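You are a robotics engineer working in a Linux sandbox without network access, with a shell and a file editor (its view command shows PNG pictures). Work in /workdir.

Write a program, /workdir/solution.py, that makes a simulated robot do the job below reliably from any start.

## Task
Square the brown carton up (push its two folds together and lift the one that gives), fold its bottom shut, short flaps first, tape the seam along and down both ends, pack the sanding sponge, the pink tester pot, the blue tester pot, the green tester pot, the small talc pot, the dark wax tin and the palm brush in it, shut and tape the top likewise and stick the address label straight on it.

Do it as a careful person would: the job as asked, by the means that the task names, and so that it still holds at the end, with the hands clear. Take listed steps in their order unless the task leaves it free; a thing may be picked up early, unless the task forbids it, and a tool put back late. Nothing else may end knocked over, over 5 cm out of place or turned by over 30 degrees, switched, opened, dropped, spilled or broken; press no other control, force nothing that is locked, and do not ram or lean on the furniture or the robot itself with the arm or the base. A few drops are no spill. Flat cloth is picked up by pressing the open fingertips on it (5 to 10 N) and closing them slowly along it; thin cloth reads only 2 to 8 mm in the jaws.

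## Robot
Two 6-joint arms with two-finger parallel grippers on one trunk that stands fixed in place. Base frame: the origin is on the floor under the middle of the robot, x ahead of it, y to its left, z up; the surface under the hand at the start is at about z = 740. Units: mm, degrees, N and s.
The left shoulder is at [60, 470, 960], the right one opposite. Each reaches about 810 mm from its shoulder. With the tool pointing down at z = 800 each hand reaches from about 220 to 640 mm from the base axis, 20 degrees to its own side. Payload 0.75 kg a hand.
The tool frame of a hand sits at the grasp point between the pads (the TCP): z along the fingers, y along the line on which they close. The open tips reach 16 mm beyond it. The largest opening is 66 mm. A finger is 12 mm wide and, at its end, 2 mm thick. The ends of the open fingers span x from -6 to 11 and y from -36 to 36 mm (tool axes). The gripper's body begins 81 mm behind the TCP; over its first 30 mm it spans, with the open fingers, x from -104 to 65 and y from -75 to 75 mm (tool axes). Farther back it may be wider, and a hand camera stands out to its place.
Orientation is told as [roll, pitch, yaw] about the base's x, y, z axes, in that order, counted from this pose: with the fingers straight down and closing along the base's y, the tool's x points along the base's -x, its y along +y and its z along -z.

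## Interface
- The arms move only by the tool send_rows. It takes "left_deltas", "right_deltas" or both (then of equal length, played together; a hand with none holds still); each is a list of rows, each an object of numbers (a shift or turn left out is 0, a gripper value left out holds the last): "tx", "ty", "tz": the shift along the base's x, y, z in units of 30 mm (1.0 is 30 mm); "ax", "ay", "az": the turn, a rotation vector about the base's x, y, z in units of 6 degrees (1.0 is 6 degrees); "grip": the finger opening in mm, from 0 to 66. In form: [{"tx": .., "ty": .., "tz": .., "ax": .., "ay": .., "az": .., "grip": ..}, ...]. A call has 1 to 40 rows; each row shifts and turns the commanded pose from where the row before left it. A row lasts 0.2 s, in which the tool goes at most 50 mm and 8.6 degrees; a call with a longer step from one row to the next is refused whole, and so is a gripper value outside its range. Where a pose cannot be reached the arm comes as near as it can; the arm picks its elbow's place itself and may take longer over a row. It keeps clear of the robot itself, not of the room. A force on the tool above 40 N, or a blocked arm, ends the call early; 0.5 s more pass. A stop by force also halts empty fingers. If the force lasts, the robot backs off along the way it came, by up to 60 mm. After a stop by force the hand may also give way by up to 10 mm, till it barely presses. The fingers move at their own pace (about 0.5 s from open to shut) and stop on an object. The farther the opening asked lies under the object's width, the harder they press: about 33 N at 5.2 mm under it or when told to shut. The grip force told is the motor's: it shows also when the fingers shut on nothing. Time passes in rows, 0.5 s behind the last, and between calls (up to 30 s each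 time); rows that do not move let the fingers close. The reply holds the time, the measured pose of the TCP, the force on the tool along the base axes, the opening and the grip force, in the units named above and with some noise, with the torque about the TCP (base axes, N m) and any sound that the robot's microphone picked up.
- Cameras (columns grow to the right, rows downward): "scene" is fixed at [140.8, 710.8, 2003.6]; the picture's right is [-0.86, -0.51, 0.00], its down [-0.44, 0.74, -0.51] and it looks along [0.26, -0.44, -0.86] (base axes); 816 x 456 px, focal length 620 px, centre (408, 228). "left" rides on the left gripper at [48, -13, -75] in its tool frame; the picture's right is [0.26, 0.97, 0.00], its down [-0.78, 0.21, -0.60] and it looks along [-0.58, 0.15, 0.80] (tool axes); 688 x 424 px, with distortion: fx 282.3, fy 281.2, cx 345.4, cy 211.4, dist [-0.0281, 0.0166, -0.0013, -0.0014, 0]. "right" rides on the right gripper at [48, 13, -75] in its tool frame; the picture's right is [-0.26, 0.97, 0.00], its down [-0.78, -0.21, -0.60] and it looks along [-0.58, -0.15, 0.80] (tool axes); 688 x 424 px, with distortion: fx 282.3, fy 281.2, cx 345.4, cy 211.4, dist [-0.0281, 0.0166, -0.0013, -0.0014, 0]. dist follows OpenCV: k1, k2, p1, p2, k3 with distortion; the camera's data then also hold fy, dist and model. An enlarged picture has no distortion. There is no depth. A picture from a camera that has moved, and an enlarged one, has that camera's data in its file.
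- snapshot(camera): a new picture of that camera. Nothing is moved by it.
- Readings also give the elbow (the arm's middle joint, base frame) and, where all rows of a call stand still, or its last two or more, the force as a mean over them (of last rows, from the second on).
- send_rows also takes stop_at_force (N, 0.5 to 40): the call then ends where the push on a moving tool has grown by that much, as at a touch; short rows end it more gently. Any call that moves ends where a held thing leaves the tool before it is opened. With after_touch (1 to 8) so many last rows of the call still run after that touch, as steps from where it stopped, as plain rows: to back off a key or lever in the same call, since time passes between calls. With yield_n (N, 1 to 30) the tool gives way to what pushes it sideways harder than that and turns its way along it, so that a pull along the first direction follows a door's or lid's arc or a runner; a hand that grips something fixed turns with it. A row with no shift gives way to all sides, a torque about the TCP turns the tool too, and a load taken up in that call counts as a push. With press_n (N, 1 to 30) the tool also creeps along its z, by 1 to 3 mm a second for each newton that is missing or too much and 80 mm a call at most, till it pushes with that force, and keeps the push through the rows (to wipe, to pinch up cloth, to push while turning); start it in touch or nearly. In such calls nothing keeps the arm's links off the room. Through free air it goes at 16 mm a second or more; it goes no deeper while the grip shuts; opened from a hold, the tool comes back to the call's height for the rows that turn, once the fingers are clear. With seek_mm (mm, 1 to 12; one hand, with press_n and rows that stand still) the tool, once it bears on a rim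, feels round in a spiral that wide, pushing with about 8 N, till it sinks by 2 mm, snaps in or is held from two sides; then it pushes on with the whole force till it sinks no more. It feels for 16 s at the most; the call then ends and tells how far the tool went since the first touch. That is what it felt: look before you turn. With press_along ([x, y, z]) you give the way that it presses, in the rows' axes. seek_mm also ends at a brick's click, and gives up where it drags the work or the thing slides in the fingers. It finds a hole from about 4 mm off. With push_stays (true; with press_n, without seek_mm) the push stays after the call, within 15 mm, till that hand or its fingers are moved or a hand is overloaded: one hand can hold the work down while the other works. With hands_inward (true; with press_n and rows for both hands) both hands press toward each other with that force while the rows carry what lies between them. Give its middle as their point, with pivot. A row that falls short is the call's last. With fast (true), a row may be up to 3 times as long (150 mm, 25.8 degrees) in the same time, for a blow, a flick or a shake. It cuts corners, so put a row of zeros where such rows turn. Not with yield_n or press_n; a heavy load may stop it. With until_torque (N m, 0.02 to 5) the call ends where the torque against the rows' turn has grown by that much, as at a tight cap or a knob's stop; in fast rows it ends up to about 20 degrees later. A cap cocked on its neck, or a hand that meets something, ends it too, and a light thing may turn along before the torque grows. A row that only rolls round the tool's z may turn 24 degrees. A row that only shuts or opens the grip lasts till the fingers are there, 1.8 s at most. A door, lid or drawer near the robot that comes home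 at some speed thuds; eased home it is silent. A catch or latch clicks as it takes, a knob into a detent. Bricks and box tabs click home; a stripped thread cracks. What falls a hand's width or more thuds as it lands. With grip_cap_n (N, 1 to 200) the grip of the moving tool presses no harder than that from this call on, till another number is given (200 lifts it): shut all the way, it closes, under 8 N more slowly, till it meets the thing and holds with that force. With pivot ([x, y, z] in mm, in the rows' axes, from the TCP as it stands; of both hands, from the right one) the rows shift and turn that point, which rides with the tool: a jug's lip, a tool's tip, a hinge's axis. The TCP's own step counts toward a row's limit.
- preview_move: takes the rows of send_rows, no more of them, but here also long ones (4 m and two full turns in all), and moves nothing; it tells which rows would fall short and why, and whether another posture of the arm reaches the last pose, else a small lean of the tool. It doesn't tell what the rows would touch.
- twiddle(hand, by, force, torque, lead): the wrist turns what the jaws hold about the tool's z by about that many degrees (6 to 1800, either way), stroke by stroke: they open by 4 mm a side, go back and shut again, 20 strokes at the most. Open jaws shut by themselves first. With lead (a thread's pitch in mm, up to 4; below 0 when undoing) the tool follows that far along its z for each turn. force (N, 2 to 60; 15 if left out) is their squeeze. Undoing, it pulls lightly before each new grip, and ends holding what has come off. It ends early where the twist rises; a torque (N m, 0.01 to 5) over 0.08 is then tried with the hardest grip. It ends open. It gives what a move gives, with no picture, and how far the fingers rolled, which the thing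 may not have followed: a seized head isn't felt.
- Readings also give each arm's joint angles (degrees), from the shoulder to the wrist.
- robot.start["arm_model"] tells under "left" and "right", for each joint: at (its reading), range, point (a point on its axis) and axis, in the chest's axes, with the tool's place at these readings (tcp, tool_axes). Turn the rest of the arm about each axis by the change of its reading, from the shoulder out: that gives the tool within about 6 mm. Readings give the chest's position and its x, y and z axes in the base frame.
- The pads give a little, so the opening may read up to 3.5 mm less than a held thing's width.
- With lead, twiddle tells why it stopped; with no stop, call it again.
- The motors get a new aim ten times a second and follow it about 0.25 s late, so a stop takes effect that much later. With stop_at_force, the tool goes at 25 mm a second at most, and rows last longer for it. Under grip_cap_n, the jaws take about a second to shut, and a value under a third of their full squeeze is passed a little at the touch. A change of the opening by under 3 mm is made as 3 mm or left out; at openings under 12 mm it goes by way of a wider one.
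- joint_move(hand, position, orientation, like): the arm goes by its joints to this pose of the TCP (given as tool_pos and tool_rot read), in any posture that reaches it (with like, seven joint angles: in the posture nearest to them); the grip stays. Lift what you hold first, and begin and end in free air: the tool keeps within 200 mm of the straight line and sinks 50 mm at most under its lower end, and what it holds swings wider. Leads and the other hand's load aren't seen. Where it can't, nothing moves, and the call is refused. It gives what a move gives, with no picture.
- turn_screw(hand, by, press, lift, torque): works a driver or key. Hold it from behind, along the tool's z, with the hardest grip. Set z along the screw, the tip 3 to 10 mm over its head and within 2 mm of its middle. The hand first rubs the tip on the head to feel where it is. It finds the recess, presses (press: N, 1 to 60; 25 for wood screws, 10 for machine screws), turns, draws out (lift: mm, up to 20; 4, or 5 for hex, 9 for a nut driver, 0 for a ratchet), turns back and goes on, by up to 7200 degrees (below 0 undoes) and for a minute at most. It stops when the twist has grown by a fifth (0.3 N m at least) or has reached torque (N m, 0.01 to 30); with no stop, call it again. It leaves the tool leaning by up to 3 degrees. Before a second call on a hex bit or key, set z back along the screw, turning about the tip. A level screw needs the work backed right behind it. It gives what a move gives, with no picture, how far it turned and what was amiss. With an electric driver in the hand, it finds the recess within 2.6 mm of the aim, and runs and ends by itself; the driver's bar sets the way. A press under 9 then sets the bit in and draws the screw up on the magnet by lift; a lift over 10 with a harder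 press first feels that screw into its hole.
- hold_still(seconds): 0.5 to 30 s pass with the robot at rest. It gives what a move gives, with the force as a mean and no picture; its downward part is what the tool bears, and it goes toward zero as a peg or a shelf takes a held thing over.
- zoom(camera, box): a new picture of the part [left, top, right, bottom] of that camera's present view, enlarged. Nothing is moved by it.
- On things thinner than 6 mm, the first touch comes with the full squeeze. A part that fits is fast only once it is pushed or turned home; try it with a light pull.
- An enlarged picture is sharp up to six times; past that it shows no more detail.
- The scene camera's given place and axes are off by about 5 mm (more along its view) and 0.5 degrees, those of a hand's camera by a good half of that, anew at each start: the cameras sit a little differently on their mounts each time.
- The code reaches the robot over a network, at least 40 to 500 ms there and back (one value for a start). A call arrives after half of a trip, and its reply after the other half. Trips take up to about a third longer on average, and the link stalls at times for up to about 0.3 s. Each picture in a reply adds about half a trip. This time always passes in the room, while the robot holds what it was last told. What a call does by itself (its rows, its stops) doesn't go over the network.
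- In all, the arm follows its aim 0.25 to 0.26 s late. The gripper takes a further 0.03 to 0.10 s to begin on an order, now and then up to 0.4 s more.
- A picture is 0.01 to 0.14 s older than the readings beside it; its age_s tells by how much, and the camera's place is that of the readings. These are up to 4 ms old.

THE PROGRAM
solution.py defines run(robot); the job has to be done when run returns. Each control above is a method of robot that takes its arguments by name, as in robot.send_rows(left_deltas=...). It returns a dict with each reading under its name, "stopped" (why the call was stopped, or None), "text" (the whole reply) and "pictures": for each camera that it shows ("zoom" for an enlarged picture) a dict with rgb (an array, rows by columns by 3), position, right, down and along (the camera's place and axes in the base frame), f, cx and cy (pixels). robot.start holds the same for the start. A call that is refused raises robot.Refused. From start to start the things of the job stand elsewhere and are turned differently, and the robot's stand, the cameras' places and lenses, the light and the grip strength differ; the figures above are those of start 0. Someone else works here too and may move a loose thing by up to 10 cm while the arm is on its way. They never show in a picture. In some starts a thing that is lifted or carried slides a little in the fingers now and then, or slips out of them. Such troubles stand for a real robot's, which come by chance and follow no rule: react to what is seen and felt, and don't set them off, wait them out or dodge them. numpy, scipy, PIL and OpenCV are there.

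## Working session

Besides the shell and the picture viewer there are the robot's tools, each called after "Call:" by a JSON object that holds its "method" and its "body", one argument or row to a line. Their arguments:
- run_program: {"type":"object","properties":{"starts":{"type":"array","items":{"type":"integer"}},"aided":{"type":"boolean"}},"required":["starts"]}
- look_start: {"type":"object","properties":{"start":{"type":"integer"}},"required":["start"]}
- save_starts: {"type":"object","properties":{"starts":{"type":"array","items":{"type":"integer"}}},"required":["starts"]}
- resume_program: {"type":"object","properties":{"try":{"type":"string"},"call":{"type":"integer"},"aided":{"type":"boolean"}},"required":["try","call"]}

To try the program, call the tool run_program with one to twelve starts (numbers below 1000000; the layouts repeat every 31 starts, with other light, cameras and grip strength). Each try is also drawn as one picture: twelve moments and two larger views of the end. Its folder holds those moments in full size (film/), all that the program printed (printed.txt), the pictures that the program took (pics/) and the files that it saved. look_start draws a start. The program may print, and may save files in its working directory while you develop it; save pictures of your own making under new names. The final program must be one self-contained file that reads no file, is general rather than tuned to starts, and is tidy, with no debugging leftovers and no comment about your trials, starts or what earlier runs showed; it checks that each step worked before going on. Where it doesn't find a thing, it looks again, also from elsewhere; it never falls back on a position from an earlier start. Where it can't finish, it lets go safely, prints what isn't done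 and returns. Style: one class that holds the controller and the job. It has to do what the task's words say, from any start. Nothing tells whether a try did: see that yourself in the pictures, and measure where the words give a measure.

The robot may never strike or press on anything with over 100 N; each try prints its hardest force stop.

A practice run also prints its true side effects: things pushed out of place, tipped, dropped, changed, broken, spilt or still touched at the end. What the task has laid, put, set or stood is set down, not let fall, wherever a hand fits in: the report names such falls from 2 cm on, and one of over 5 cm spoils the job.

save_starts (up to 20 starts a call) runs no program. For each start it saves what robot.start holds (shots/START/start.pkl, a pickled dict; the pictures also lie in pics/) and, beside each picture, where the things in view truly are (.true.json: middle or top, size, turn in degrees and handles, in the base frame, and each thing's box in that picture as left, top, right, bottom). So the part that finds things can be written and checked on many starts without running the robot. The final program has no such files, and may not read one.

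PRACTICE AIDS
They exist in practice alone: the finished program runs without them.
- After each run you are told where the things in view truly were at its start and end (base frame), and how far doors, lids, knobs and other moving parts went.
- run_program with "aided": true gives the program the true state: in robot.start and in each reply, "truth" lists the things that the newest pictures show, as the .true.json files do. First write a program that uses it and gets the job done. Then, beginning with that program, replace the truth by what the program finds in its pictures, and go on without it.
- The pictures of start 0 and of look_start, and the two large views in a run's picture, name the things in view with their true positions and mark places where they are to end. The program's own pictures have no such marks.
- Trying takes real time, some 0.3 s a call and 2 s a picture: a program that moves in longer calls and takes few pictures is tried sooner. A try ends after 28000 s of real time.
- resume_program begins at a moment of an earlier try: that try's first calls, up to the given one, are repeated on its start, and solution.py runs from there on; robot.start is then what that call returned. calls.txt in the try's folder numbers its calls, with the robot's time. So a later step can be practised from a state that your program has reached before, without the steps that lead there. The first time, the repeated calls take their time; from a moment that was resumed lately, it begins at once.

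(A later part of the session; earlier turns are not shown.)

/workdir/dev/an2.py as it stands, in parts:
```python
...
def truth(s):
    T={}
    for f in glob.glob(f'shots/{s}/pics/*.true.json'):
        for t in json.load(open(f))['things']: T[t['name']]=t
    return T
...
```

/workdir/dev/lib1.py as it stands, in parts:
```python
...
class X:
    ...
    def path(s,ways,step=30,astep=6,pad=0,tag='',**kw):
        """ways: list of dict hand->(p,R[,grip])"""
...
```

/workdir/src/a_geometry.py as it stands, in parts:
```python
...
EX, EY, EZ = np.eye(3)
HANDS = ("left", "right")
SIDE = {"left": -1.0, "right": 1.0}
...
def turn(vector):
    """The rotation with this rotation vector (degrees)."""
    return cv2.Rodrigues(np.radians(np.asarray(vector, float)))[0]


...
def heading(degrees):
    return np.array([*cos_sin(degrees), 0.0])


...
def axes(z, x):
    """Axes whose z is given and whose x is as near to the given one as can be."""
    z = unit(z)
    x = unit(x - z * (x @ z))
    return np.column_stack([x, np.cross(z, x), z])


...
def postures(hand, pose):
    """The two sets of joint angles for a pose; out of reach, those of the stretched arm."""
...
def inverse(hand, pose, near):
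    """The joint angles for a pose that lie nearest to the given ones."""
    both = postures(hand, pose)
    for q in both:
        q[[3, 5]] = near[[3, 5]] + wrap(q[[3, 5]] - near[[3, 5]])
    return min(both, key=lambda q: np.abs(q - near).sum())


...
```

```bash
cd /workdir && cat src/q_tape.py src/r_turn.py dev/aid.py dev/gun.py dev/e.py dev/mk.sh
```

```text
    # ---- Taping ----

    def on_gun(self, roller, frame):
        """The right hand's pose that puts the gun it holds there."""
        return roller + frame @ self.gun_hold[0], frame @ self.gun_hold[1]

    def roller(self):
        tip, tool = self.pose("right")
        return tip + tool @ self.lever["right"]

    def hold_gun(self, hold):
        self.gun_hold = place, frame = hold
        self.lever["right"] = -frame.T @ place
        self.load["right"] = (GUN_WEIGHT[0], frame.T @ (GUN_WEIGHT[1] - place))
        self.carried["right"] = [np.column_stack([(GUN_BALLS[:, :3] - place) @ frame, GUN_BALLS[:, 3]])]

    def take_gun(self, roller, yaw):
        """Takes the gun by its handle, as near to the roll as the fingers go."""
        self.gun_hold = GUN_HOLD
        along = heading(yaw)
        grasp = self.on_gun(roller, about_z(yaw))
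        self.swing({"right": shifted(backed(grasp, 70), 60 * EZ)}, {"right": 50})
        self.move({"right": backed(grasp, 60)}, {"right": shifted(grasp, 9 * EZ - 6 * along)}, step=12)
        self.settle("right")
        self.touch("right", -EZ, 25)
        self.shift(right=3 * EZ)
        self.touch("right", along, 16)
        self.shift(right=-3 * along)
        self.grip(right=0); self.look('gripped', cam='right')
        self.gun_rest = self.pose("right")
        self.hold_gun(GUN_HOLD)
        self.shift(right=170 * EZ - 30 * EY)

    def return_gun(self):
        above = shifted(self.gun_rest, 170 * EZ - 30 * EY)
        self.move({"right": above}, {"right": shifted(self.gun_rest, 35 * EZ)})
        self.settle("right")
        self.touch("right", -EZ, 50)
        self.lever["right"], self.load["right"], self.carried["right"] = np.zeros(3), None, []
        self.move({"right": self.planned("right")})
        self.grip(right=50)
        self.move({"right": backed(self.planned("right"), 70)}, step=12)
        self.shift(right=100 * EZ)

    def tape(self, top, yaw, depth):
        """Runs the gun up the far end, along the seam and down the near end; tells whether the strip is whole."""
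        u, v = level_axes(yaw)
        wall = HALF_LENGTH + 3 + ROLLER

        def at(along, up, lean, inward=0.0, down=0.0, aside=0.0):
            return {"right": (*self.on_gun(top + along * u + aside * v + up * EZ, gun_axes(-u, lean)), inward * u - down * EZ)}

        def place():
            offset = self.roller() - top
            return offset @ u, offset[2]

        self.move(at(wall + 36, -20, 8, aside=-130), at(wall + 36, -50, 4))
        self.settle("right")
        self.gauge_gun(top, yaw)
        self.move(at(wall + 18, -52, 4))
        self.settle("right")
        self.sounds.clear()
        self.move(at(wall, -52, 4), at(wall, -52, 4, -7), step=6, rest=3); print('press', np.round(place()))
        self.move(at(wall, -12, 4, -7), step=6); print('up', np.round(place()))
        edge = place()[0]
        for landing in (edge - 18, edge - 25, edge - 32):
            self.move(at(edge + 3, 0, 4, -5), at(edge + 3, 12, 4, -2), at(edge, 24, 4), at(landing + 6, 28, 4), step=5); print('over', np.round(place()))
            self.move(at(landing, 26, 4), step=5)
            self.settle("right"); print('above', np.round(place()))
            self.move(at(landing, 18, 4, 0, 2), at(landing, 14, 4, -1, 8), step=4, rest=1); print('landed', np.round(place()))
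            if place()[1] > 5:
                break
        self.move(at(landing - 8, ROLLER, 5, -1, 16), at(50, ROLLER, 10, -1, 16), step=8, rest=2); self.look('50')
        steady = (top + 60 * v + 10 * u, tilted(-u, v, 20, 35, 1))
        self.move({"left": self.planned("left")})
        self.shift(left=25 * EZ)
        self.move({"left": shifted(steady, 20 * EZ - 30 * u)}, grips={"left": 0})
        self.move({"left": shifted(steady, 20 * EZ)}, {"left": steady}, {"left": (*steady, -22 * EZ)}, step=6, rest=2)
        height = place()[1]
        self.move(at(0, height, 20, -1, 13), at(-95, height, 48, -1, 12), step=8, rest=2)
        last = place()
        height = last[1]
        for along in range(-99, -150, -4):
            self.move(at(along, height, 48, 0, 9), step=8)
            if place()[1] < last[1] - 4:
                break
            last = place()
        level = last[1] - ROLLER; print('corner', np.round(last), np.round(place()))
        for beyond in (15, 21, 27):
            if place()[1] < last[1] - 9 and place()[0] < last[0] - 12:
                break
            self.move(at(last[0] - beyond, level + 4, 49), at(last[0] - beyond, level - 10, 50), step=5); print('past', np.round(place()))
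        end = last[0] - 8
        self.move(at(end, level - 8, 52, 3), at(end, level - 12, 54, 7), step=4, rest=2); print('below', np.round(place()))
        self.move(at(end, level - depth, 54, 7), step=5, rest=2)
        lowest = level - depth - np.clip(place()[1] - level + depth, 0, 12)
        self.move(at(end, lowest, 54, 7), step=5, rest=1); self.look('down', top - u * 130 - EZ * 30, 120)
        whole = "snap" not in self.sounds and self.sounds.count("rip") >= 6 and place()[1] < level - depth + 14
        for out, lean in ((0, 48), (0, 43), (-3, 38)):
            if "snap" not in self.sounds:
                self.move(at(end + out, lowest, lean, 4), step=5, rest=2)
        self.move(at(end - 40, level - depth + 5, 35), at(end - 50, 50, 10)); self.look('off', top - u * 130 - EZ * 30, 120)
        self.move({"left": self.planned("left")})
        self.shift(left=100 * EZ + 120 * v)
        self.move(at(-60, 60, 10, aside=-60), at(wall, 40, 10, aside=-130))
        return whole

    # ---- Turning over ----

    def turn_over(self, top, yaw, spot):
        """Takes two opposite corners between the open fingers, rolls the carton over and sets it on its bottom."""
        corner = np.array([HALF_LENGTH + 3, HALF_WIDTH + 3])
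        slant = bearing(corner)

        def pinch(middle, turned, roll, tilt, force=0.0, off=0.0):
            line = heading(turned)
            poses = {}
            for hand in HANDS:
                inward = -SIDE[hand] * line
                frame = turn(np.cross(EZ, inward) * tilt) @ turn(line * roll) @ axes(inward, EZ)
                poses[hand] = (middle - inward * (norm(corner) - 22 + off), frame, inward * force)
            return poses

        def log(t): self.see(t); self.rep('')
        low, high, down = top - 72 * EZ, at_height(spot, 950), at_height(spot, TABLE + 72)
        first, last = yaw - slant, -90 + slant
        self.swing(shifted_way(pinch(low, first, 0, 35, off=65), 30 * EZ), dict.fromkeys(HANDS, 50))
        self.move(pinch(low, first, 0, 25, off=45))
        self.settle(*HANDS)
        self.move(pinch(low, first, 0, 25), pinch(low, first, 0, 25, 14), step=6, rest=2); log('pinched')
        self.move(pinch(low + 25 * EZ, first, 0, 25, 14), step=10); log('25')
        self.move(pinch(high, -80, 0, 0, 14), step=10); log('up')
        self.move(*(pinch(high, -80, roll, 0, 14) for roll in (45, 90)), step=15); log('90')
        self.move(*(pinch(high, -80, roll, 0, 14) for roll in (135, 180)), step=15); log('180')
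        self.move(pinch(high - 50 * EZ, last, 180, 25, 14), step=10); log('mid')
        self.move(pinch(down + 20 * EZ, last, 180, 30, 14), step=10); log('low')
        self.move(pinch(down - 5 * EZ, last, 180, 30, 10), pinch(down - 5 * EZ, last, 180, 30), step=5); log('down')
        self.move(pinch(down, last, 180, 30, off=45), shifted_way(pinch(down, last, 180, 45, off=80), 120 * EZ), step=15)

import pickle,time
np.set_printoptions(precision=1,suppress=True,linewidth=200)
cs=cos_sin
def watchdog(sec=900):
    import threading,os,sys
    def die(): print('WATCHDOG'); sys.stdout.flush(); os._exit(3)
    t=threading.Timer(sec,die); t.daemon=True; t.start()
def truebox(T):
    """box frame from truth parts: centre, R=[U,V(top),N], theta, flap angles"""
    th=90.
    for k,g in (('left',0),('right',0),('back',1)):
        t=T.get(f'brown carton {k} wall')
        if t: th=180-t['now'] if g else t['now']
    c,s=cs(th); e=np.array([c,0,s]); V=EY; m=e*85
    W={'front':(np.zeros(3),EZ),'back':(e*170,-EZ),'left':(-120*EX+m,np.array([s,0,-c])),'right':(120*EX+m,-np.array([s,0,-c]))}
    A=[];B=[];fl={}
    for k,(p,n) in W.items():
        t=T.get('brown carton' if k=='front' else f'brown carton {k} wall')
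        if t: A.append(p-n*1.8-m); B.append(t['centre'])
        for e2,sg in (('bottom',-1),('top',1)):
            t=T.get(f'brown carton {k} {e2} flap')
            if t:
                h=p+V*sg*(55.5 if k in('front','back') else 52); a,b=cs(t['now']); d=V*sg*a+n*b; o=V*sg*b-n*a
                A+=[h+d*42.5+o*1.8-m,h-m]; B+=[t['centre'],t['pivot']]; fl[k[0]+e2[0]]=t['now']
    if len(A)<3: return None
    A=np.array(A);B=np.array(B,float)
    R=Rotation.align_vectors(B-B.mean(0),A-A.mean(0))[0].as_matrix(); p=B.mean(0)-R@A.mean(0)
    return p,R,th,fl,np.abs(A@R.T+p-B).max()
class Dev(CartonPacker):
    def __init__(s,robot,sec=900):
        watchdog(sec); s.truth={}; s.fresh={}; s.note(robot.start); s.scn=robot.start.get('pictures',{}).get('scene')
        if 'left_tool_pos' not in robot.start: robot.start=robot.send_rows(left_deltas=[{}])
        super().__init__(robot); s.c=np.array([400,20,850.])
    def note(s,r): s.fresh={t['name']:t for t in r.get('truth',[])}; s.truth.update(s.fresh)
    def follow(s,steps,*a,**k):
        for h in steps[0]:
            m=min(steps,key=lambda e:margin(e[h][0]))[h][0]
            if margin(m)<0: print('  !! limit',h,m)
        r=super().follow(steps,*a,**k)
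        for l in s.reading.get('text','').split('\n'):
            if l.startswith('heard'): print('  ~',s.reading['time_s'],l)
        if not r and 'stop_at_force' not in k: print('  !! stopped',s.reading['time_s'],s.reading['stopped'][:110])
        return r
    def shot(s,c):
        r=s.robot.snapshot(camera=c); s.note(r)
        if c=='scene': s.scn=r['pictures']['scene']
        return r['pictures'][c]
    def zoom_at(s,P,half):
        if s.scn is None: s.shot('scene')
        cam=s.scn; H,W=456,816; d=np.asarray(P,float)-cam['position']; z=d@cam['along']
        u=cam['cx']+cam['f']*(d@cam['right'])/z; v=cam['cy']+cam['f']*(d@cam['down'])/z
        hh=min(half*cam['f']/z,H/2); hw=hh*W/H; u=np.clip(u,hw,W-hw); v=np.clip(v,hh,H-hh)
        r=s.robot.zoom(camera='scene',box=[int(max(0,u-hw)),int(max(0,v-hh)),int(min(W,u+hw)),int(min(H,v+hh))]); s.note(r); return r['pictures']['zoom']
    def see(x,tag='',P=None,half=260,cam=None):
        x.shot(cam) if cam else x.zoom_at(x.c if P is None else P,half)
        b=truebox(x.fresh); g=x.fresh.get('red tape gun'); g='gun %s y%s t%s'%(g['centre'],g['yaw'],g['tilt']) if g else ''
        if b is None: print(' >>',tag,'no box',g); return
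        p,R,th,fl,e=b; x.c,x.R,x.th=p,R,th
        k=np.argmax(np.abs(R[2])); u=R[:,0]; x.u=unit(u*[1,1,0])
        print(' >>',tag,p.round(),'yaw %.0f'%bearing(u),'UVN'[k]+'+-'[int(R[2,k]<0)],'tilt %.0f'%np.degrees(np.arccos(min(1,abs(R[2,k])))),'th %.0f'%th,' '.join(f'{k}{v:.0f}' for k,v in fl.items()),g)
    def rep(s,tag,*hs):
        print(tag,'t',s.reading['time_s'],*[f"{h[0]} {s.pose(h)[0]} err {s.pose(h)[0]-s.planned(h)[0]} F {s.reading[h+'_contact_force']} gap {s.gap(h)}" for h in hs or HANDS])
def standing(x,H): return at_height(x.c,H), wrap(bearing(x.u)+60,180)-60
def block(x,half): x.blocks['carton']=(x.c.copy(),about_z(bearing(x.u)),np.array(half,float))
class GunDev(Dev):
    def look(x,tag,P=None,half=200,cam=None):
        x.shot(cam) if cam else x.zoom_at(x.c+EZ*60 if P is None else P,half); t=x.fresh.get('red tape gun',{})
        tip,R=x.pose('right'); G=R@x.gun_hold[1].T; P=tip-G@x.gun_hold[0]; b=truebox(x.fresh)
        u,v=level_axes(x.yaw); B=np.column_stack([u,v,EZ]); tp,Rp=x.planned('right'); Pp=tp-Rp@x.gun_hold[1].T@x.gun_hold[0]
        print(tag,'t',x.reading['time_s'],'roller',(P-x.top)@B,'err',(P-Pp)@B,'F',(x.reading['right_contact_force']@B).round(),
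              *(['c',G.T@(np.array(t['centre'])-P)] if t else []),*([b[0].round(),*[round(v) for k,v in b[3].items() if k in('fb','bb','ft','bt')]] if b else []))
        return t,G
    def gauge_gun(x,top,yaw):
        t,G=x.look('gauge',top+heading(yaw)*175+EZ*50); tip,R=x.pose('right')
        if t:
            G2=G@about_y(t['tilt']-np.degrees(np.arccos(G[2,2]))); P2=np.array(t['centre'])-G2@[-141,50,0]
            x.hold_gun((G2.T@(tip-P2),G2.T@R))
def run(robot):
    x=GunDev(robot,900); x.see('start'); top,yaw=standing(x,940.)
    x.blocks['carton']=(at_height(top,840),about_z(yaw),np.array([125,90,100.]))
    x.turn_over(top,yaw,np.array([380,20,0.])); x.see('end')
#!/bin/bash
cd /workdir; cat src/[a-y]_*.py dev/aid.py "$@" > solution.py; python3 -c "import ast;ast.parse(open('solution.py').read())"
```

```bash
cd /workdir && cat tmp/r.py dev/lay.py dev/fake.py tmp/t.py; cat dev/an2.py
```

```text
import sys; sys.path.insert(0,'dev')
from an2 import truth
exec(open('src/a_geometry.py').read()); exec(open('src/b_poses.py').read())
def ev(L,c,yaw,H,lam,depth,hold):
    u,v=level_axes(yaw); top=at_height(c,H); place,frame=hold
    box=(at_height(c,760),about_z(yaw),np.array([123,88,200.]))
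    G=at_height(L,765)+[86,95,0]
    pts=G+GUN_BALLS[:,:3]*[1,1,0]; r=np.array([20,25,56,12,12]); g=(block_distance(pts,box)-r).min()
    cor=np.array([c+a*123*u+b*88*v for a in(-1,0,1) for b in(-1,0,1)])
    leaf=(np.array([L[0]+300,L[1]+770,800]),np.eye(3),np.array([200,400,400.])); sill=(np.array([L[0]+430,0,740]),np.eye(3),np.array([200,900,70.])); win=(np.array([L[0]+520,0,740]),np.eye(3),np.array([200,900,700.]))
    feed=(np.array([L[0]+50,L[1],740]),np.eye(3),np.array([70,65,78.]))
    room=min(g,*(block_distance(at_height(p,760)[None],b)[0] for p in cor for b in (leaf,sill,feed)),c[0]-(L[0]-265)-80)
    if room<10: return None
    carried=[np.column_stack([(GUN_BALLS[:,:3]-place)@frame,GUN_BALLS[:,3]])]
    el=[];cl=[];mg=[]
    for a,z,l in ((150,-50,4),(120,25,4),(-135,12,50),(-136,-depth,lam)):
        F=gun_axes(-u,l); q=postures('right',(top+a*u+z*EZ+F@place,F@frame))[0]; el.append(q[2]); mg.append(margin(q))
        C,R=arm_balls('right',q,carried); cl.append(min((block_distance(C,b)-R).min() for b in (DECK,sill,win,feed)))
    le=[]
    for p in ((top-45*u,tilted(-u,v,20,0,1)),(top+60*v+10*u,tilted(-u,v,20,35,1))): q=postures('left',p)[0]; le.append(q[2]); mg.append(margin(q))
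    return room,min(el),min(le),min(cl),min(mg)
for tl,X,lam,depth in ((40,-176,54,66),(50,-176,54,66)):
  hold=(np.array([X,33,-22.]),axes(np.array([np.sin(np.radians(tl)),0,-np.cos(np.radians(tl))]),EX)); print(tl,X)
  for s in range(20):
    L=np.array(truth(s)['address label']['centre']); best=None
    for x in range(340,561,20):
      for y in range(-180,101,20):
        for yaw in range(-60,-9,10):
            e=ev(L,np.array([x,y,0.]),yaw,858,lam,depth,hold)
            if e:
                sc=min(e[0]-10,(e[1]-38)*1.5,(e[2]-38)*1.5,e[3]-5,e[4])
                if best is None or sc>best[0]: best=(sc,x,y,yaw,e)
    print(s,L[:2],best and (round(best[0]),*best[1:4],np.round(best[4])))
import sys; sys.path.insert(0,'dev')
from an2 import *
S=0.33
ims=[]
for s in range(20):
    T=truth(s); im=np.full((230,450,3),255,np.uint8)
    px=lambda p:(int((700-p[1])*S),int((800-p[0])*S))
    def poly(P,col,t=1): cv2.polylines(im,[np.array([px(p) for p in P])],True,col,t)
    i=T['brown carton inside']; a=np.radians(i['yaw']); u=np.array([np.cos(a),np.sin(a)]); v=np.array([-u[1],u[0]])
    c=np.array(i['top'][:2])+49.5*v; L=np.array(T['address label']['centre'][:2])
    poly([c+u*a+v*b for a,b in ((-120,-141),(290,-141),(290,141),(-120,141))],(30,100,180))
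    poly([c+u*a+v*b for a,b in ((-120,-56),(290,-56),(290,56),(-120,56))],(30,100,180))
    poly([L+d for d in ((-57,-38),(57,-38),(57,38),(-57,38))],(0,0,0))
    cv2.circle(im,px(L+(-41,140)),int(58*S),(0,120,255),1); poly([L+(-215,114),L+(-90,114)],(0,0,255),5); cv2.circle(im,px(L+(77,93)),5,(0,0,0),1)
    poly([(L[0]-290,700),(L[0]-290,-660)],(120,120,120)); poly([(165,700),(165,-660)],(0,0,0),2)
    poly([(L[0]+100,L[1]+490),(L[0]+100,L[1]+900)],(0,160,0))
    for p in ((60,470),(60,-470)): cv2.circle(im,px(p),int(600*S),(220,220,220),1)
    n=0
    for k,t in T.items():
        if any(w in k for w in('pot','tin','brush','sponge')):
            n+=1
            p=np.array(t['centre'][:2])
            if 'sponge' in k:
                a=np.radians(t['yaw']); e=np.array([np.cos(a),np.sin(a)]); f=np.array([-e[1],e[0]])
                poly([p+e*a+f*b for a,b in ((-45,-25),(45,-25),(45,25),(-45,25))],(90,90,90),2)
            else: cv2.circle(im,px(p),int(t['size'][0]/2*S),(200,0,200),-1)
    cv2.putText(im,f"{s} n={n} c={c.round()}",(2,12),0,0.4,(0,0,0),1); cv2.rectangle(im,(0,0),(449,229),(0,0,0),1)
    ims.append(im)
cv2.imwrite('tmp/m.png',np.vstack([np.hstack(ims[i:i+4]) for i in range(0,20,4)]))
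"""dry run: kinematic fake robot, prints joint-limit warnings"""
import sys; sys.path.insert(0,'dev')
src=open('solution.py').read(); G={}; exec(src,G); globals().update(G)
class Fake:
    def __init__(s,truth):
        s.q={'left':np.array([20,-5,91,0,94,20.]),'right':np.array([59,55,22,0,104,59.])}; s.cmd={h:forward(h,s.q[h]) for h in HANDS}; s.g=dict.fromkeys(HANDS,66); s.t=0; s.n=0; s.truth=truth; s.start=s.r()
    def r(s,st=None):
        d=dict(text='',time_s=round(s.t,1),stopped=st,truth=s.truth)
        for h in HANDS:
            q=s.q[h]; p,R=forward(h,q); d[h+'_tool_pos']=p-R[:,2]*16; d[h+'_tool_rot']=Rotation.from_matrix(R@DOWN).as_euler('xyz',degrees=True); d[h+'_joint angles']=np.insert(q,2,0); d[h+'_finger_gap']=s.g[h]; d[h+'_contact_force']=[0,0,0]; d[h+'_wrist_torque']=[0,0,0]; d[h+'_gripper_force']=30
        return d
    def send_rows(s,**k):
        s.n+=1; assert s.n<5000
        for h in HANDS:
            for r in k.get(h+'_deltas',[]):
                p,R=s.cmd[h]; R2=turn([6*r.get(a,0) for a in('ax','ay','az')])@R; p=p-R[:,2]*16+np.array([30*r.get(a,0) for a in('tx','ty','tz')])+R2[:,2]*16; s.cmd[h]=(p,R2); s.q[h]=inverse(h,s.cmd[h],s.q[h]+SAG)-SAG; s.g[h]=max(3,r.get('grip',s.g[h]))
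        s.t+=.5+.2*len(k.get('left_deltas') or k.get('right_deltas')); return s.r()
    def hold_still(s,seconds): return s.r()
exec(open('dev/fake.py').read())
class D(Dev):
    def see(x,tag='',*a,**k): print(tag,'clear %.0f'%x.clearance(x.goal),x.goal['left'].round(),x.goal['right'].round())
    def rep(*a): pass
x=D(Fake([]),60); x.blocks.pop('table'); H=936.5; r=np.array([365,0,H])
x.crease_short_flaps(r,-90,r); x.tuck_short_flaps(r,-90); x.shut_long_flaps(r,-90,np.array([410,0,H]),-32); print(x.reading['time_s'])
import sys,pickle,json,cv2,glob; sys.path.insert(0,'dev')
import numpy as np
def proj(c,P):
    d=P-c['position']; z=d@c['along']
    return np.stack([c['cx']+c['f']*(d@c['right'])/z,c['cy']+c['f']*(d@c['down'])/z],-1)
def ortho(c,z,x0,x1,y0,y1,res=2):
    xs=np.arange(x1,x0,-res); ys=np.arange(y1,y0,-res)
    P=np.stack(np.broadcast_arrays(xs[:,None],ys[None,:],z),-1).astype(float)
    uv=proj(c,P).astype(np.float32)
    return cv2.remap(c['rgb'],uv[...,0],uv[...,1],cv2.INTER_LINEAR)
def truth(s):
    T={}
    for f in glob.glob(f'shots/{s}/pics/*.true.json'):
        for t in json.load(open(f))['things']: T[t['name']]=t
    return T
if __name__=='__main__':
  ims=[]
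  for s in range(20):
    st=pickle.load(open(f'shots/{s}/start.pkl','rb')); T=truth(s)
    i=T['brown carton inside']; a=np.radians(i['yaw']); u=np.array([np.cos(a),np.sin(a)]); v=np.array([-u[1],u[0]])
    c=np.array(i['top'][:2])+49.5*v
    im=ortho(st['pictures']['scene'],742.,100,760,-620,660,3.2)
    L=T['address label']['centre']
    out=f"{s:2d} c {c.round()} yaw {i['yaw']} c-L {(c-L[:2]).round()} "
    for k,t in T.items():
        if 'size' in t and 'centre' in t and t['centre'][2]<770 and 'carton' not in k and ('pot' in k or 'tin' in k or 'brush' in k or 'sponge' in k or 'gun' in k):
            d=np.array(t['centre'][:2])-c; U,V=d@u,d@v
            if U>-215 or 'gun' in k: out+=f" {k.split()[-1]}({U:.0f},{V:.0f})"+(f"y{t['yaw']}" if 'gun' in k else '')
    print(out)
    cv2.putText(im,str(s),(5,20),0,0.7,(255,255,0),2); ims.append(im)
  M=np.vstack([np.hstack(ims[i:i+4]) for i in range(0,20,4)])
  cv2.imwrite('tmp/m.png',M[...,::-1])
```

```bash
cd /workdir && cat > tmp/f.py <<'E'
exec(open('src/a_geometry.py').read()); exec(open('src/b_poses.py').read())
np.set_printoptions(precision=0,suppress=True,linewidth=200)
def pinch(hand,middle,turned,roll,tilt,off=0):
    inward=-SIDE[hand]*heading(turned)
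    frame=turn(np.cross(EZ,inward)*tilt)@turn(heading(turned)*roll)@axes(inward,EZ)
    return middle-inward*(129+off),frame
for r0,r1 in ((0,180),(0,-180),(180,0),(-180,0)):
  for hand in HANDS:
    print(r0,r1,hand)
    low=np.array([426,-35,860.]);hi=np.array([380,20,950.]);dn=np.array([380,20,820.])
    ps=[pinch(hand,low,-68,r0,25),pinch(hand,hi,-80,r0,0)]+[pinch(hand,hi,-80,r0+(r1-r0)*k/4,0) for k in (1,2,3,4)]+[pinch(hand,dn,a,r1,30) for a in (-90,-80,-70,-55)]
    q=postures(hand,ps[0])[0]; out=[]
    for p in ps: q=inverse(hand,p,q); out.append(q)
    print(*[out[i] for i in (0,1,5,6,7,8,9)])
E
python3 tmp/f.py
```

```text
0 180 left
[ 40.  23. 128. 139.  41.  21.] [ 23.  20. 136. 121.  77.  21.] [  23.   20.  136.  121.   77. -159.] [  23.   30.  121.   94.   53. -146.] [  28.   26.  132.  113.   48. -156.] [  36.   23.  140.  138.   46. -166.] [  54.   21.  145.  179.   46. -180.]
0 180 right
[15. 47. 78. 66. 81. 56.] [ 22.  33. 106.  99.  83.  40.] [  22.   33.  106.   99.   83. -140.] [  29.   32.  117.   97.   50. -143.] [  25.   37.  104.   81.   58. -135.] [  24.   44.   89.   70.   67. -128.] [  25.   58.   60.   59.   84. -119.]
0 -180 left
[ 40.  23. 128. 139.  41.  21.] [ 23.  20. 136. 121.  77.  21.] [ 23.  20. 136. 121.  77. 201.] [ 23.  30. 121.  94.  53. 214.] [ 28.  26. 132. 113.  48. 204.] [ 36.  23. 140. 138.  46. 194.] [ 54.  21. 145. 179.  46. 180.]
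0 -180 right
[15. 47. 78. 66. 81. 56.] [ 22.  33. 106.  99.  83.  40.] [ 22.  33. 106.  99.  83. 220.] [ 29.  32. 117.  97.  50. 217.] [ 25.  37. 104.  81.  58. 225.] [ 24.  44.  89.  70.  67. 232.] [ 25.  58.  60.  59.  84. 241.]
180 0 left
[  40.   23.  128.  139.   41. -159.] [  23.   20.  136.  121.   77. -159.] [ 23.  20. 136. 121.  77.  21.] [ 23.  30. 121.  94.  53.  34.] [ 28.  26. 132. 113.  48.  24.] [ 36.  23. 140. 138.  46.  14.] [ 54.  21. 145. 179.  46.   0.]
180 0 right
[  15.   47.   78.   66.   81. -124.] [  22.   33.  106.   99.   83. -140.] [ 22.  33. 106.  99.  83.  40.] [ 29.  32. 117.  97.  50.  37.] [ 25.  37. 104.  81.  58.  45.] [24. 44. 89. 70. 67. 52.] [25. 58. 60. 59. 84. 61.]
-180 0 left
[  40.   23.  128.  139.   41. -159.] [  23.   20.  136.  121.   77. -159.] [  23.   20.  136.  121.   77. -339.] [  23.   30.  121.   94.   53. -326.] [  28.   26.  132.  113.   48. -336.] [  36.   23.  140.  138.   46. -346.] [  54.   21.  145.  179.   46. -360.]
-180 0 right
[  15.   47.   78.   66.   81. -124.] [  22.   33.  106.   99.   83. -140.] [  22.   33.  106.   99.   83. -320.] [  29.   32.  117.   97.   50. -323.] [  25.   37.  104.   81.   58. -315.] [  24.   44.   89.   70.   67. -308.] [  25.   58.   60.   59.   84. -299.]
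```

```bash
cd /workdir && cat runs/064_start9/printed.txt | tail -30; sed -n 170,200p runs/064_start9/calls.txt | cut -c1-220; ls runs/064_start9
```

```text
 >> start [427. -31. 881.] yaw -33 V- tilt 0 th 89 fb90 ft2 bb90 rb91 gun [476.0, -230.0, 769.0] y1.0 t0
 >> pinched [423. -43. 881.] yaw -30 V- tilt 0 th 89 lb92 rb91 rt1 
 t 331.2 l [379.7  88.3 868.1] err [-0.2 -0.7  0.1] F [-7.8, 15.9, 4.5] gap 51.4 r [ 481.5 -158.5  864.5] err [ 8.  -6.7 -3.5] F [18.1, -11.8, -5.3] gap 49.1
 >> 25 [422. -43. 904.] yaw -29 V- tilt 1 th 89 lb92 rb91 rt1 
 t 332.7 l [377.6  87.8 889.8] err [-2.2 -1.3 -3.2] F [-5.5, 12.1, -9.2] gap 51.1 r [ 480.  -158.   888.5] err [ 6.5 -6.2 -4.5] F [12.0, -11.5, -6.9] gap 48.7
  !! stopped 335.7 stopped in row 5 (left hand): the held thing left the tool; the commanded pose is now the measured one
 >> up [394. -23. 929.] yaw -28 V- tilt 2 th 89 lb92 rb90 rt1 
 t 335.7 l [354.2 105.7 916.3] err [0. 0. 0.] F [0.1, 0.3, -0.2] gap 49.9 r [ 451.6 -136.6  915.7] err [0. 0. 0.] F [-1.5, -1.2, -0.9] gap 49.2
 >> 90 [368.   3. 951.] yaw -70 N+ tilt 38 th 89 lb91 lt-0 rb90 rt1 
 t 340.6 l [353.5 145.1 948.1] err [-4.1 -2.2 -1.9] F [-7.2, 17.6, -2.7] gap 50.6 r [ 415.8 -114.7  953.2] err [13.3 -7.4  3.2] F [9.4, -14.1, -1.1] gap 49.6
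 >> 180 [388.  11. 942.] yaw -113 V+ tilt 3 th 88 lb90 lt-0 rb90 rt1 
 t 345.5 l [371.5 156.9 947.8] err [14.   9.7 -2.2] F [-1.0, 19.3, -5.0] gap 50.0 r [ 410.4 -115.7  949.9] err [ 7.9 -8.4 -0.1] F [2.3, -19.0, -1.0] gap 49.3
  !! limit left [  54.8    4.5  146.8  180.6   36.3 -180.3]
  !! stopped 348.2 stopped in row 9 (right hand): the arm was blocked (hand on something outside); the commanded pose is now the 
 >> mid [379.   7. 798.] yaw -95 V+ tilt 0 th 88 ft1 bt1 lt2 rt2 gun [477.0, -233.0, 769.0] y-1.0 t0
 t 348.2 l [331.  136.9 918. ] err [0. 0. 0.] F [-1.9, 1.7, 2.5] gap 50.0 r [ 456.7 -102.6  888.4] err [0. 0. 0.] F [12.8, 5.0, -5.3] gap 49.0
  !! limit left [  54.8   17.9  145.3  180.5   43.2 -180.2]
  !! stopped 351.4 stopped in row 10 (left hand): the force on the tool passed its limit at 40 N (the readings are from after the
 >> low [386.   5. 798.] yaw -82 V+ tilt 0 th 88 ft1 bt1 lb90 lt1 rt2 
 t 351.4 l [314.7 125.2 841.5] err [0. 0. 0.] F [-1.4, 0.8, 0.4] gap 50.6 r [466.9 -94.9 855. ] err [0. 0. 0.] F [4.8, -0.2, -0.1] gap 49.0
  !! limit left [  54.8   24.2  144.6  180.4   48.8 -180.1]
 >> down [385.   6. 797.] yaw -80 V+ tilt 0 th 88 ft1 lb90 lt1 rt2 
 t 354.3 l [310.4 125.7 817.9] err [ 5.6  0.6 10.9] F [-5.4, 9.5, 6.5] gap 50.6 r [468.  -90.2 842.6] err [12.8 -5.1 35.6] F [-6.0, -19.9, 22.0] gap 50.0
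  !! limit left [  54.9  -14.7  150.9  184.6    4.5 -184.2]
 >> end [364.  18. 797.] yaw -83 V+ tilt 0 th 88 ft1 bt1 lt1 rt1 gun [477.0, -233.0, 769.0] y-1.0 t0
170 308.1 s send_rows
171 310.0 s send_rows
172 311.6 s send_rows
173 311.8 s snapshot
174 312.0 s zoom
175 320.7 s send_rows
176 325.0 s send_rows
177 326.0 s send_rows
178 327.1 s send_rows
179 331.2 s send_rows
180 331.4 s zoom
181 332.7 s send_rows
182 332.9 s zoom
183 335.7 s send_rows
184 335.9 s zoom
185 340.6 s send_rows
186 340.8 s zoom
187 345.5 s send_rows
188 345.7 s zoom
189 348.2 s send_rows
190 348.4 s zoom
191 351.4 s send_rows
192 351.6 s zoom
193 354.3 s send_rows
194 354.5 s zoom
195 357.9 s send_rows
196 358.1 s zoom
calls.txt
film
film.png
pics
printed.txt
solution.py
```

```bash
cd /workdir && for r in 036 037 038 039 040 041 042; do for d in runs/${r}_*; do echo $d; grep ">>" $d/printed.txt | tail -12 | cut -c1-120; done; done | head -70; python3 - <<'E'
import sys; sys.path.insert(0,'dev')
from an2 import truth
T=truth(9)
for k,t in T.items():
    if any(w in k for w in('pot','tin','brush','sponge','label','inside')): print(t)
E
```

```text
runs/036_start5
runs/036_start9
runs/037_start5
runs/037_start9
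runs/038_start5
runs/038_start9
runs/039_start14
 >> near [436. 101. 747.] yaw -95 N+ tilt 0 th 2 fb0 ft0 bb0 lt0 
 >> 0 [436. 101. 748.] yaw -95 N+ tilt 0 th 2 ft0 bb0 bt0 lt0 
 >> 20 [436. 101. 748.] yaw -95 N+ tilt 0 th 2 ft0 bb0 bt0 lt0 
 >> 45 [436. 101. 747.] yaw -95 N+ tilt 0 th 2 fb0 ft0 bb0 lt0 
 >> 70 [436. 101. 748.] yaw -95 N+ tilt 0 th 2 ft0 bb0 bt0 lt0 
 >> 90 [436. 101. 748.] yaw -95 N+ tilt 0 th 2 ft0 bb0 bt0 lt0 
 >> pressed [436. 101. 748.] yaw -95 N+ tilt 0 th 2 fb0 bb0 bt0 lt0 
 >> opened [436. 101. 748.] yaw -95 N+ tilt 0 th 2 ft0 bb0 bt0 lt0 
 >> 55 [436. 101. 748.] yaw -95 N+ tilt 0 th 2 ft0 bb0 bt0 lt0 
 >> 72 [436. 101. 748.] yaw -95 N+ tilt 0 th 2 bb0 bt0 lb-0 lt0 
 >> 90 [436. 101. 748.] yaw -95 N+ tilt 0 th 2 bb0 bt0 lb-0 lt0 
 >> shut [436. 101. 747.] yaw -95 N+ tilt 0 th 2 fb0 ft0 lb-0 lt0 
runs/039_start9
 >> near [357. -75. 905.] yaw -29 V- tilt 5 th 27 fb-28 bb-8 lb7 rb10 
 >> 0 [362. -78. 909.] yaw -24 V- tilt 7 th 24 fb-27 bb-8 lb8 rb9 
 >> 20 [366. -69. 904.] yaw -19 V- tilt 6 th 20 fb-28 bb-8 lb8 rb9 
 >> 45 [374. -60. 891.] yaw -16 V- tilt 4 th 18 fb-28 bb-8 lb10 rb9 
 >> 70 [386. -53. 882.] yaw -15 V- tilt 2 th 14 fb-27 bb-8 lb6 rb9 
 >> 90 [395. -46. 882.] yaw -15 V- tilt 0 th 14 fb-30 bb-7 lb6 rb8 
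 >> pressed [395. -45. 881.] yaw -15 V- tilt 1 th 13 fb-31 bb-6 lb5 rb6 
 >> opened [396. -46. 881.] yaw -15 V- tilt 3 th 10 fb-31 bb-6 lb16 rb7 
 >> 55 [396. -47. 881.] yaw -15 V- tilt 4 th 9 fb-31 bb-7 lb9 rb7 
 >> 72 [396. -47. 881.] yaw -15 V- tilt 4 th 9 fb-31 bb-7 lb8 rb7 
 >> 90 [396. -47. 880.] yaw -15 V- tilt 4 th 9 fb-31 bb-6 lb7 rb7 
 >> shut [427. -84. 932.] yaw -16 V- tilt 18 th 35 fb-29 bb-4 lb6 rb7 
runs/040_start12
runs/040_start14
runs/040_start16
runs/040_start5
runs/041_start9
 >> carried [414.  -1. 887.] yaw -34 V- tilt 1 th 89 fb2 bb3 lb93 rb90 
 >> 20 [425.  12. 885.] yaw -32 V- tilt 3 th 88 fb2 bb3 lb93 rb90 
 >> 40 [434.  20. 885.] yaw -31 V- tilt 2 th 88 fb8 bb4 lb93 rb90 
 >> 55 [439.  25. 885.] yaw -30 V- tilt 2 th 88 fb11 bb4 lb93 rb90 
 >> closed [450.  33. 885.] yaw -28 V- tilt 3 th 88 fb-6 bb5 lb92 rb90 
 >> pressed [452.  37. 886.] yaw -28 V- tilt 3 th 88 fb-8 bb6 lb92 rb90 
 >> creased [456.  40. 896.] yaw -29 V- tilt 11 th 88 fb-0 bb27 lb92 rb90 
 >> opened [461.  51. 900.] yaw -30 V- tilt 28 th 88 fb11 bb32 lb92 rb90 
 >> 55 [461.  50. 899.] yaw -30 V- tilt 29 th 88 fb13 bb60 lb92 rb90 
 >> 72 [460.  50. 899.] yaw -30 V- tilt 29 th 88 fb13 bb82 lb92 rb90 
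 >> 90 [460.  50. 900.] yaw -30 V- tilt 29 th 88 fb13 bb90 lb92 rb90 
 >> shut [466. -18. 913.] yaw -32 V- tilt 17 th 92 fb-11 bb84 lb92 rb90 
runs/042_start9
 >> 45 [427.  10. 882.] yaw -30 V- tilt 0 th 88 fb30 bb5 lb93 rb90 
 >> 60 [426.   9. 882.] yaw -30 V- tilt 0 th 88 fb51 bb5 lb93 rb90 
 >> 75 [425.   6. 881.] yaw -30 V- tilt 0 th 88 fb74 bb4 lb93 rb90 
 >> 90 [424.   6. 881.] yaw -31 V- tilt 1 th 89 fb90 bb4 lb93 rb91 
 >> pressed [424.   6. 881.] yaw -31 V- tilt 0 th 89 fb90 bb4 lb93 rb91 
 >> creased [425.   5. 881.] yaw -31 V- tilt 1 th 88 fb90 bb34 lb93 rb91 
 >> opened [425.   4. 881.] yaw -31 V- tilt 0 th 88 fb90 bb20 lb93 rb91 
 >> 40 [425.   4. 881.] yaw -31 V- tilt 0 th 88 fb90 bb35 lb93 rb91 
 >> 55 [425.   4. 881.] yaw -31 V- tilt 0 th 88 fb90 bb52 lb93 rb91 
 >> 72 [425.   4. 881.] yaw -31 V- tilt 0 th 88 fb90 bb77 lb93 rb91 
 >> 90 [425.   4. 880.] yaw -31 V- tilt 0 th 88 fb90 bb87 lb93 rb91 
 >> shut [425.   4. 881.] yaw -31 V- tilt 0 th 88 fb90 bb88 lb93 rb91 
{'name': 'sanding sponge', 'centre': [427.0, 377.0, 752.0], 'size': [90.0, 50.0, 25.0], 'yaw': 69.0, 'tilt': 0, 'foot_top_z': [740.0, 765.0], 'box': [262, 124, 341, 191]}
{'name': 'brown carton inside', 'top': [377.0, 139.0, 828.0], 'size': [228.0, 158.0], 'yaw': -87.0}
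{'name': 'pink tester pot', 'centre': [332.0, 340.0, 762.0], 'size': [44.0, 44.0, 44.0], 'yaw': -96.0, 'tilt': 0, 'foot_top_z': [740.0, 784.0], 'box': [255, 53, 300, 105]}
{'name': 'blue tester pot', 'centre': [435.0, 478.0, 762.0], 'size': [44.0, 44.0, 44.0], 'yaw': 137.0, 'tilt': 0, 'foot_top_z': [740.0, 784.0], 'box': [358, 159, 394, 201]}
{'name': 'green tester pot', 'centre': [331.0, 558.0, 762.0], 'size': [44.0, 44.0, 44.0], 'yaw': 155.0, 'tilt': 0, 'foot_top_z': [740.0, 784.0], 'box': [437, 95, 486, 140]}
{'name': 'small talc pot', 'centre': [517.0, 519.0, 762.0], 'size': [52.0, 52.0, 44.0], 'yaw': -69.0, 'tilt': 0, 'foot_top_z': [740.0, 784.0], 'box': [368, 206, 405, 249]}
{'name': 'dark wax tin', 'centre': [302.0, 414.0, 753.0], 'size': [54.0, 54.0, 26.0], 'yaw': -56.0, 'tilt': 0, 'foot_top_z': [740.0, 766.0], 'box': [327, 34, 378, 91]}
{'name': 'palm brush', 'centre': [270.0, 278.0, 761.0], 'size': [38.0, 38.0, 43.0], 'yaw': 70.0, 'tilt': 0, 'foot_top_z': [740.0, 783.0], 'box': [190, -5, 241, 18]}
{'name': 'address label', 'centre': [518.0, -369.0, 815.0], 'size': [76.0, 114.0, 0.0], 'yaw': -87.0, 'tilt': 0, 'foot_top_z': [814.0, 816.0]}
```

```bash
cd /workdir && python3 dev/lay.py
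```

```text
(no output)
```

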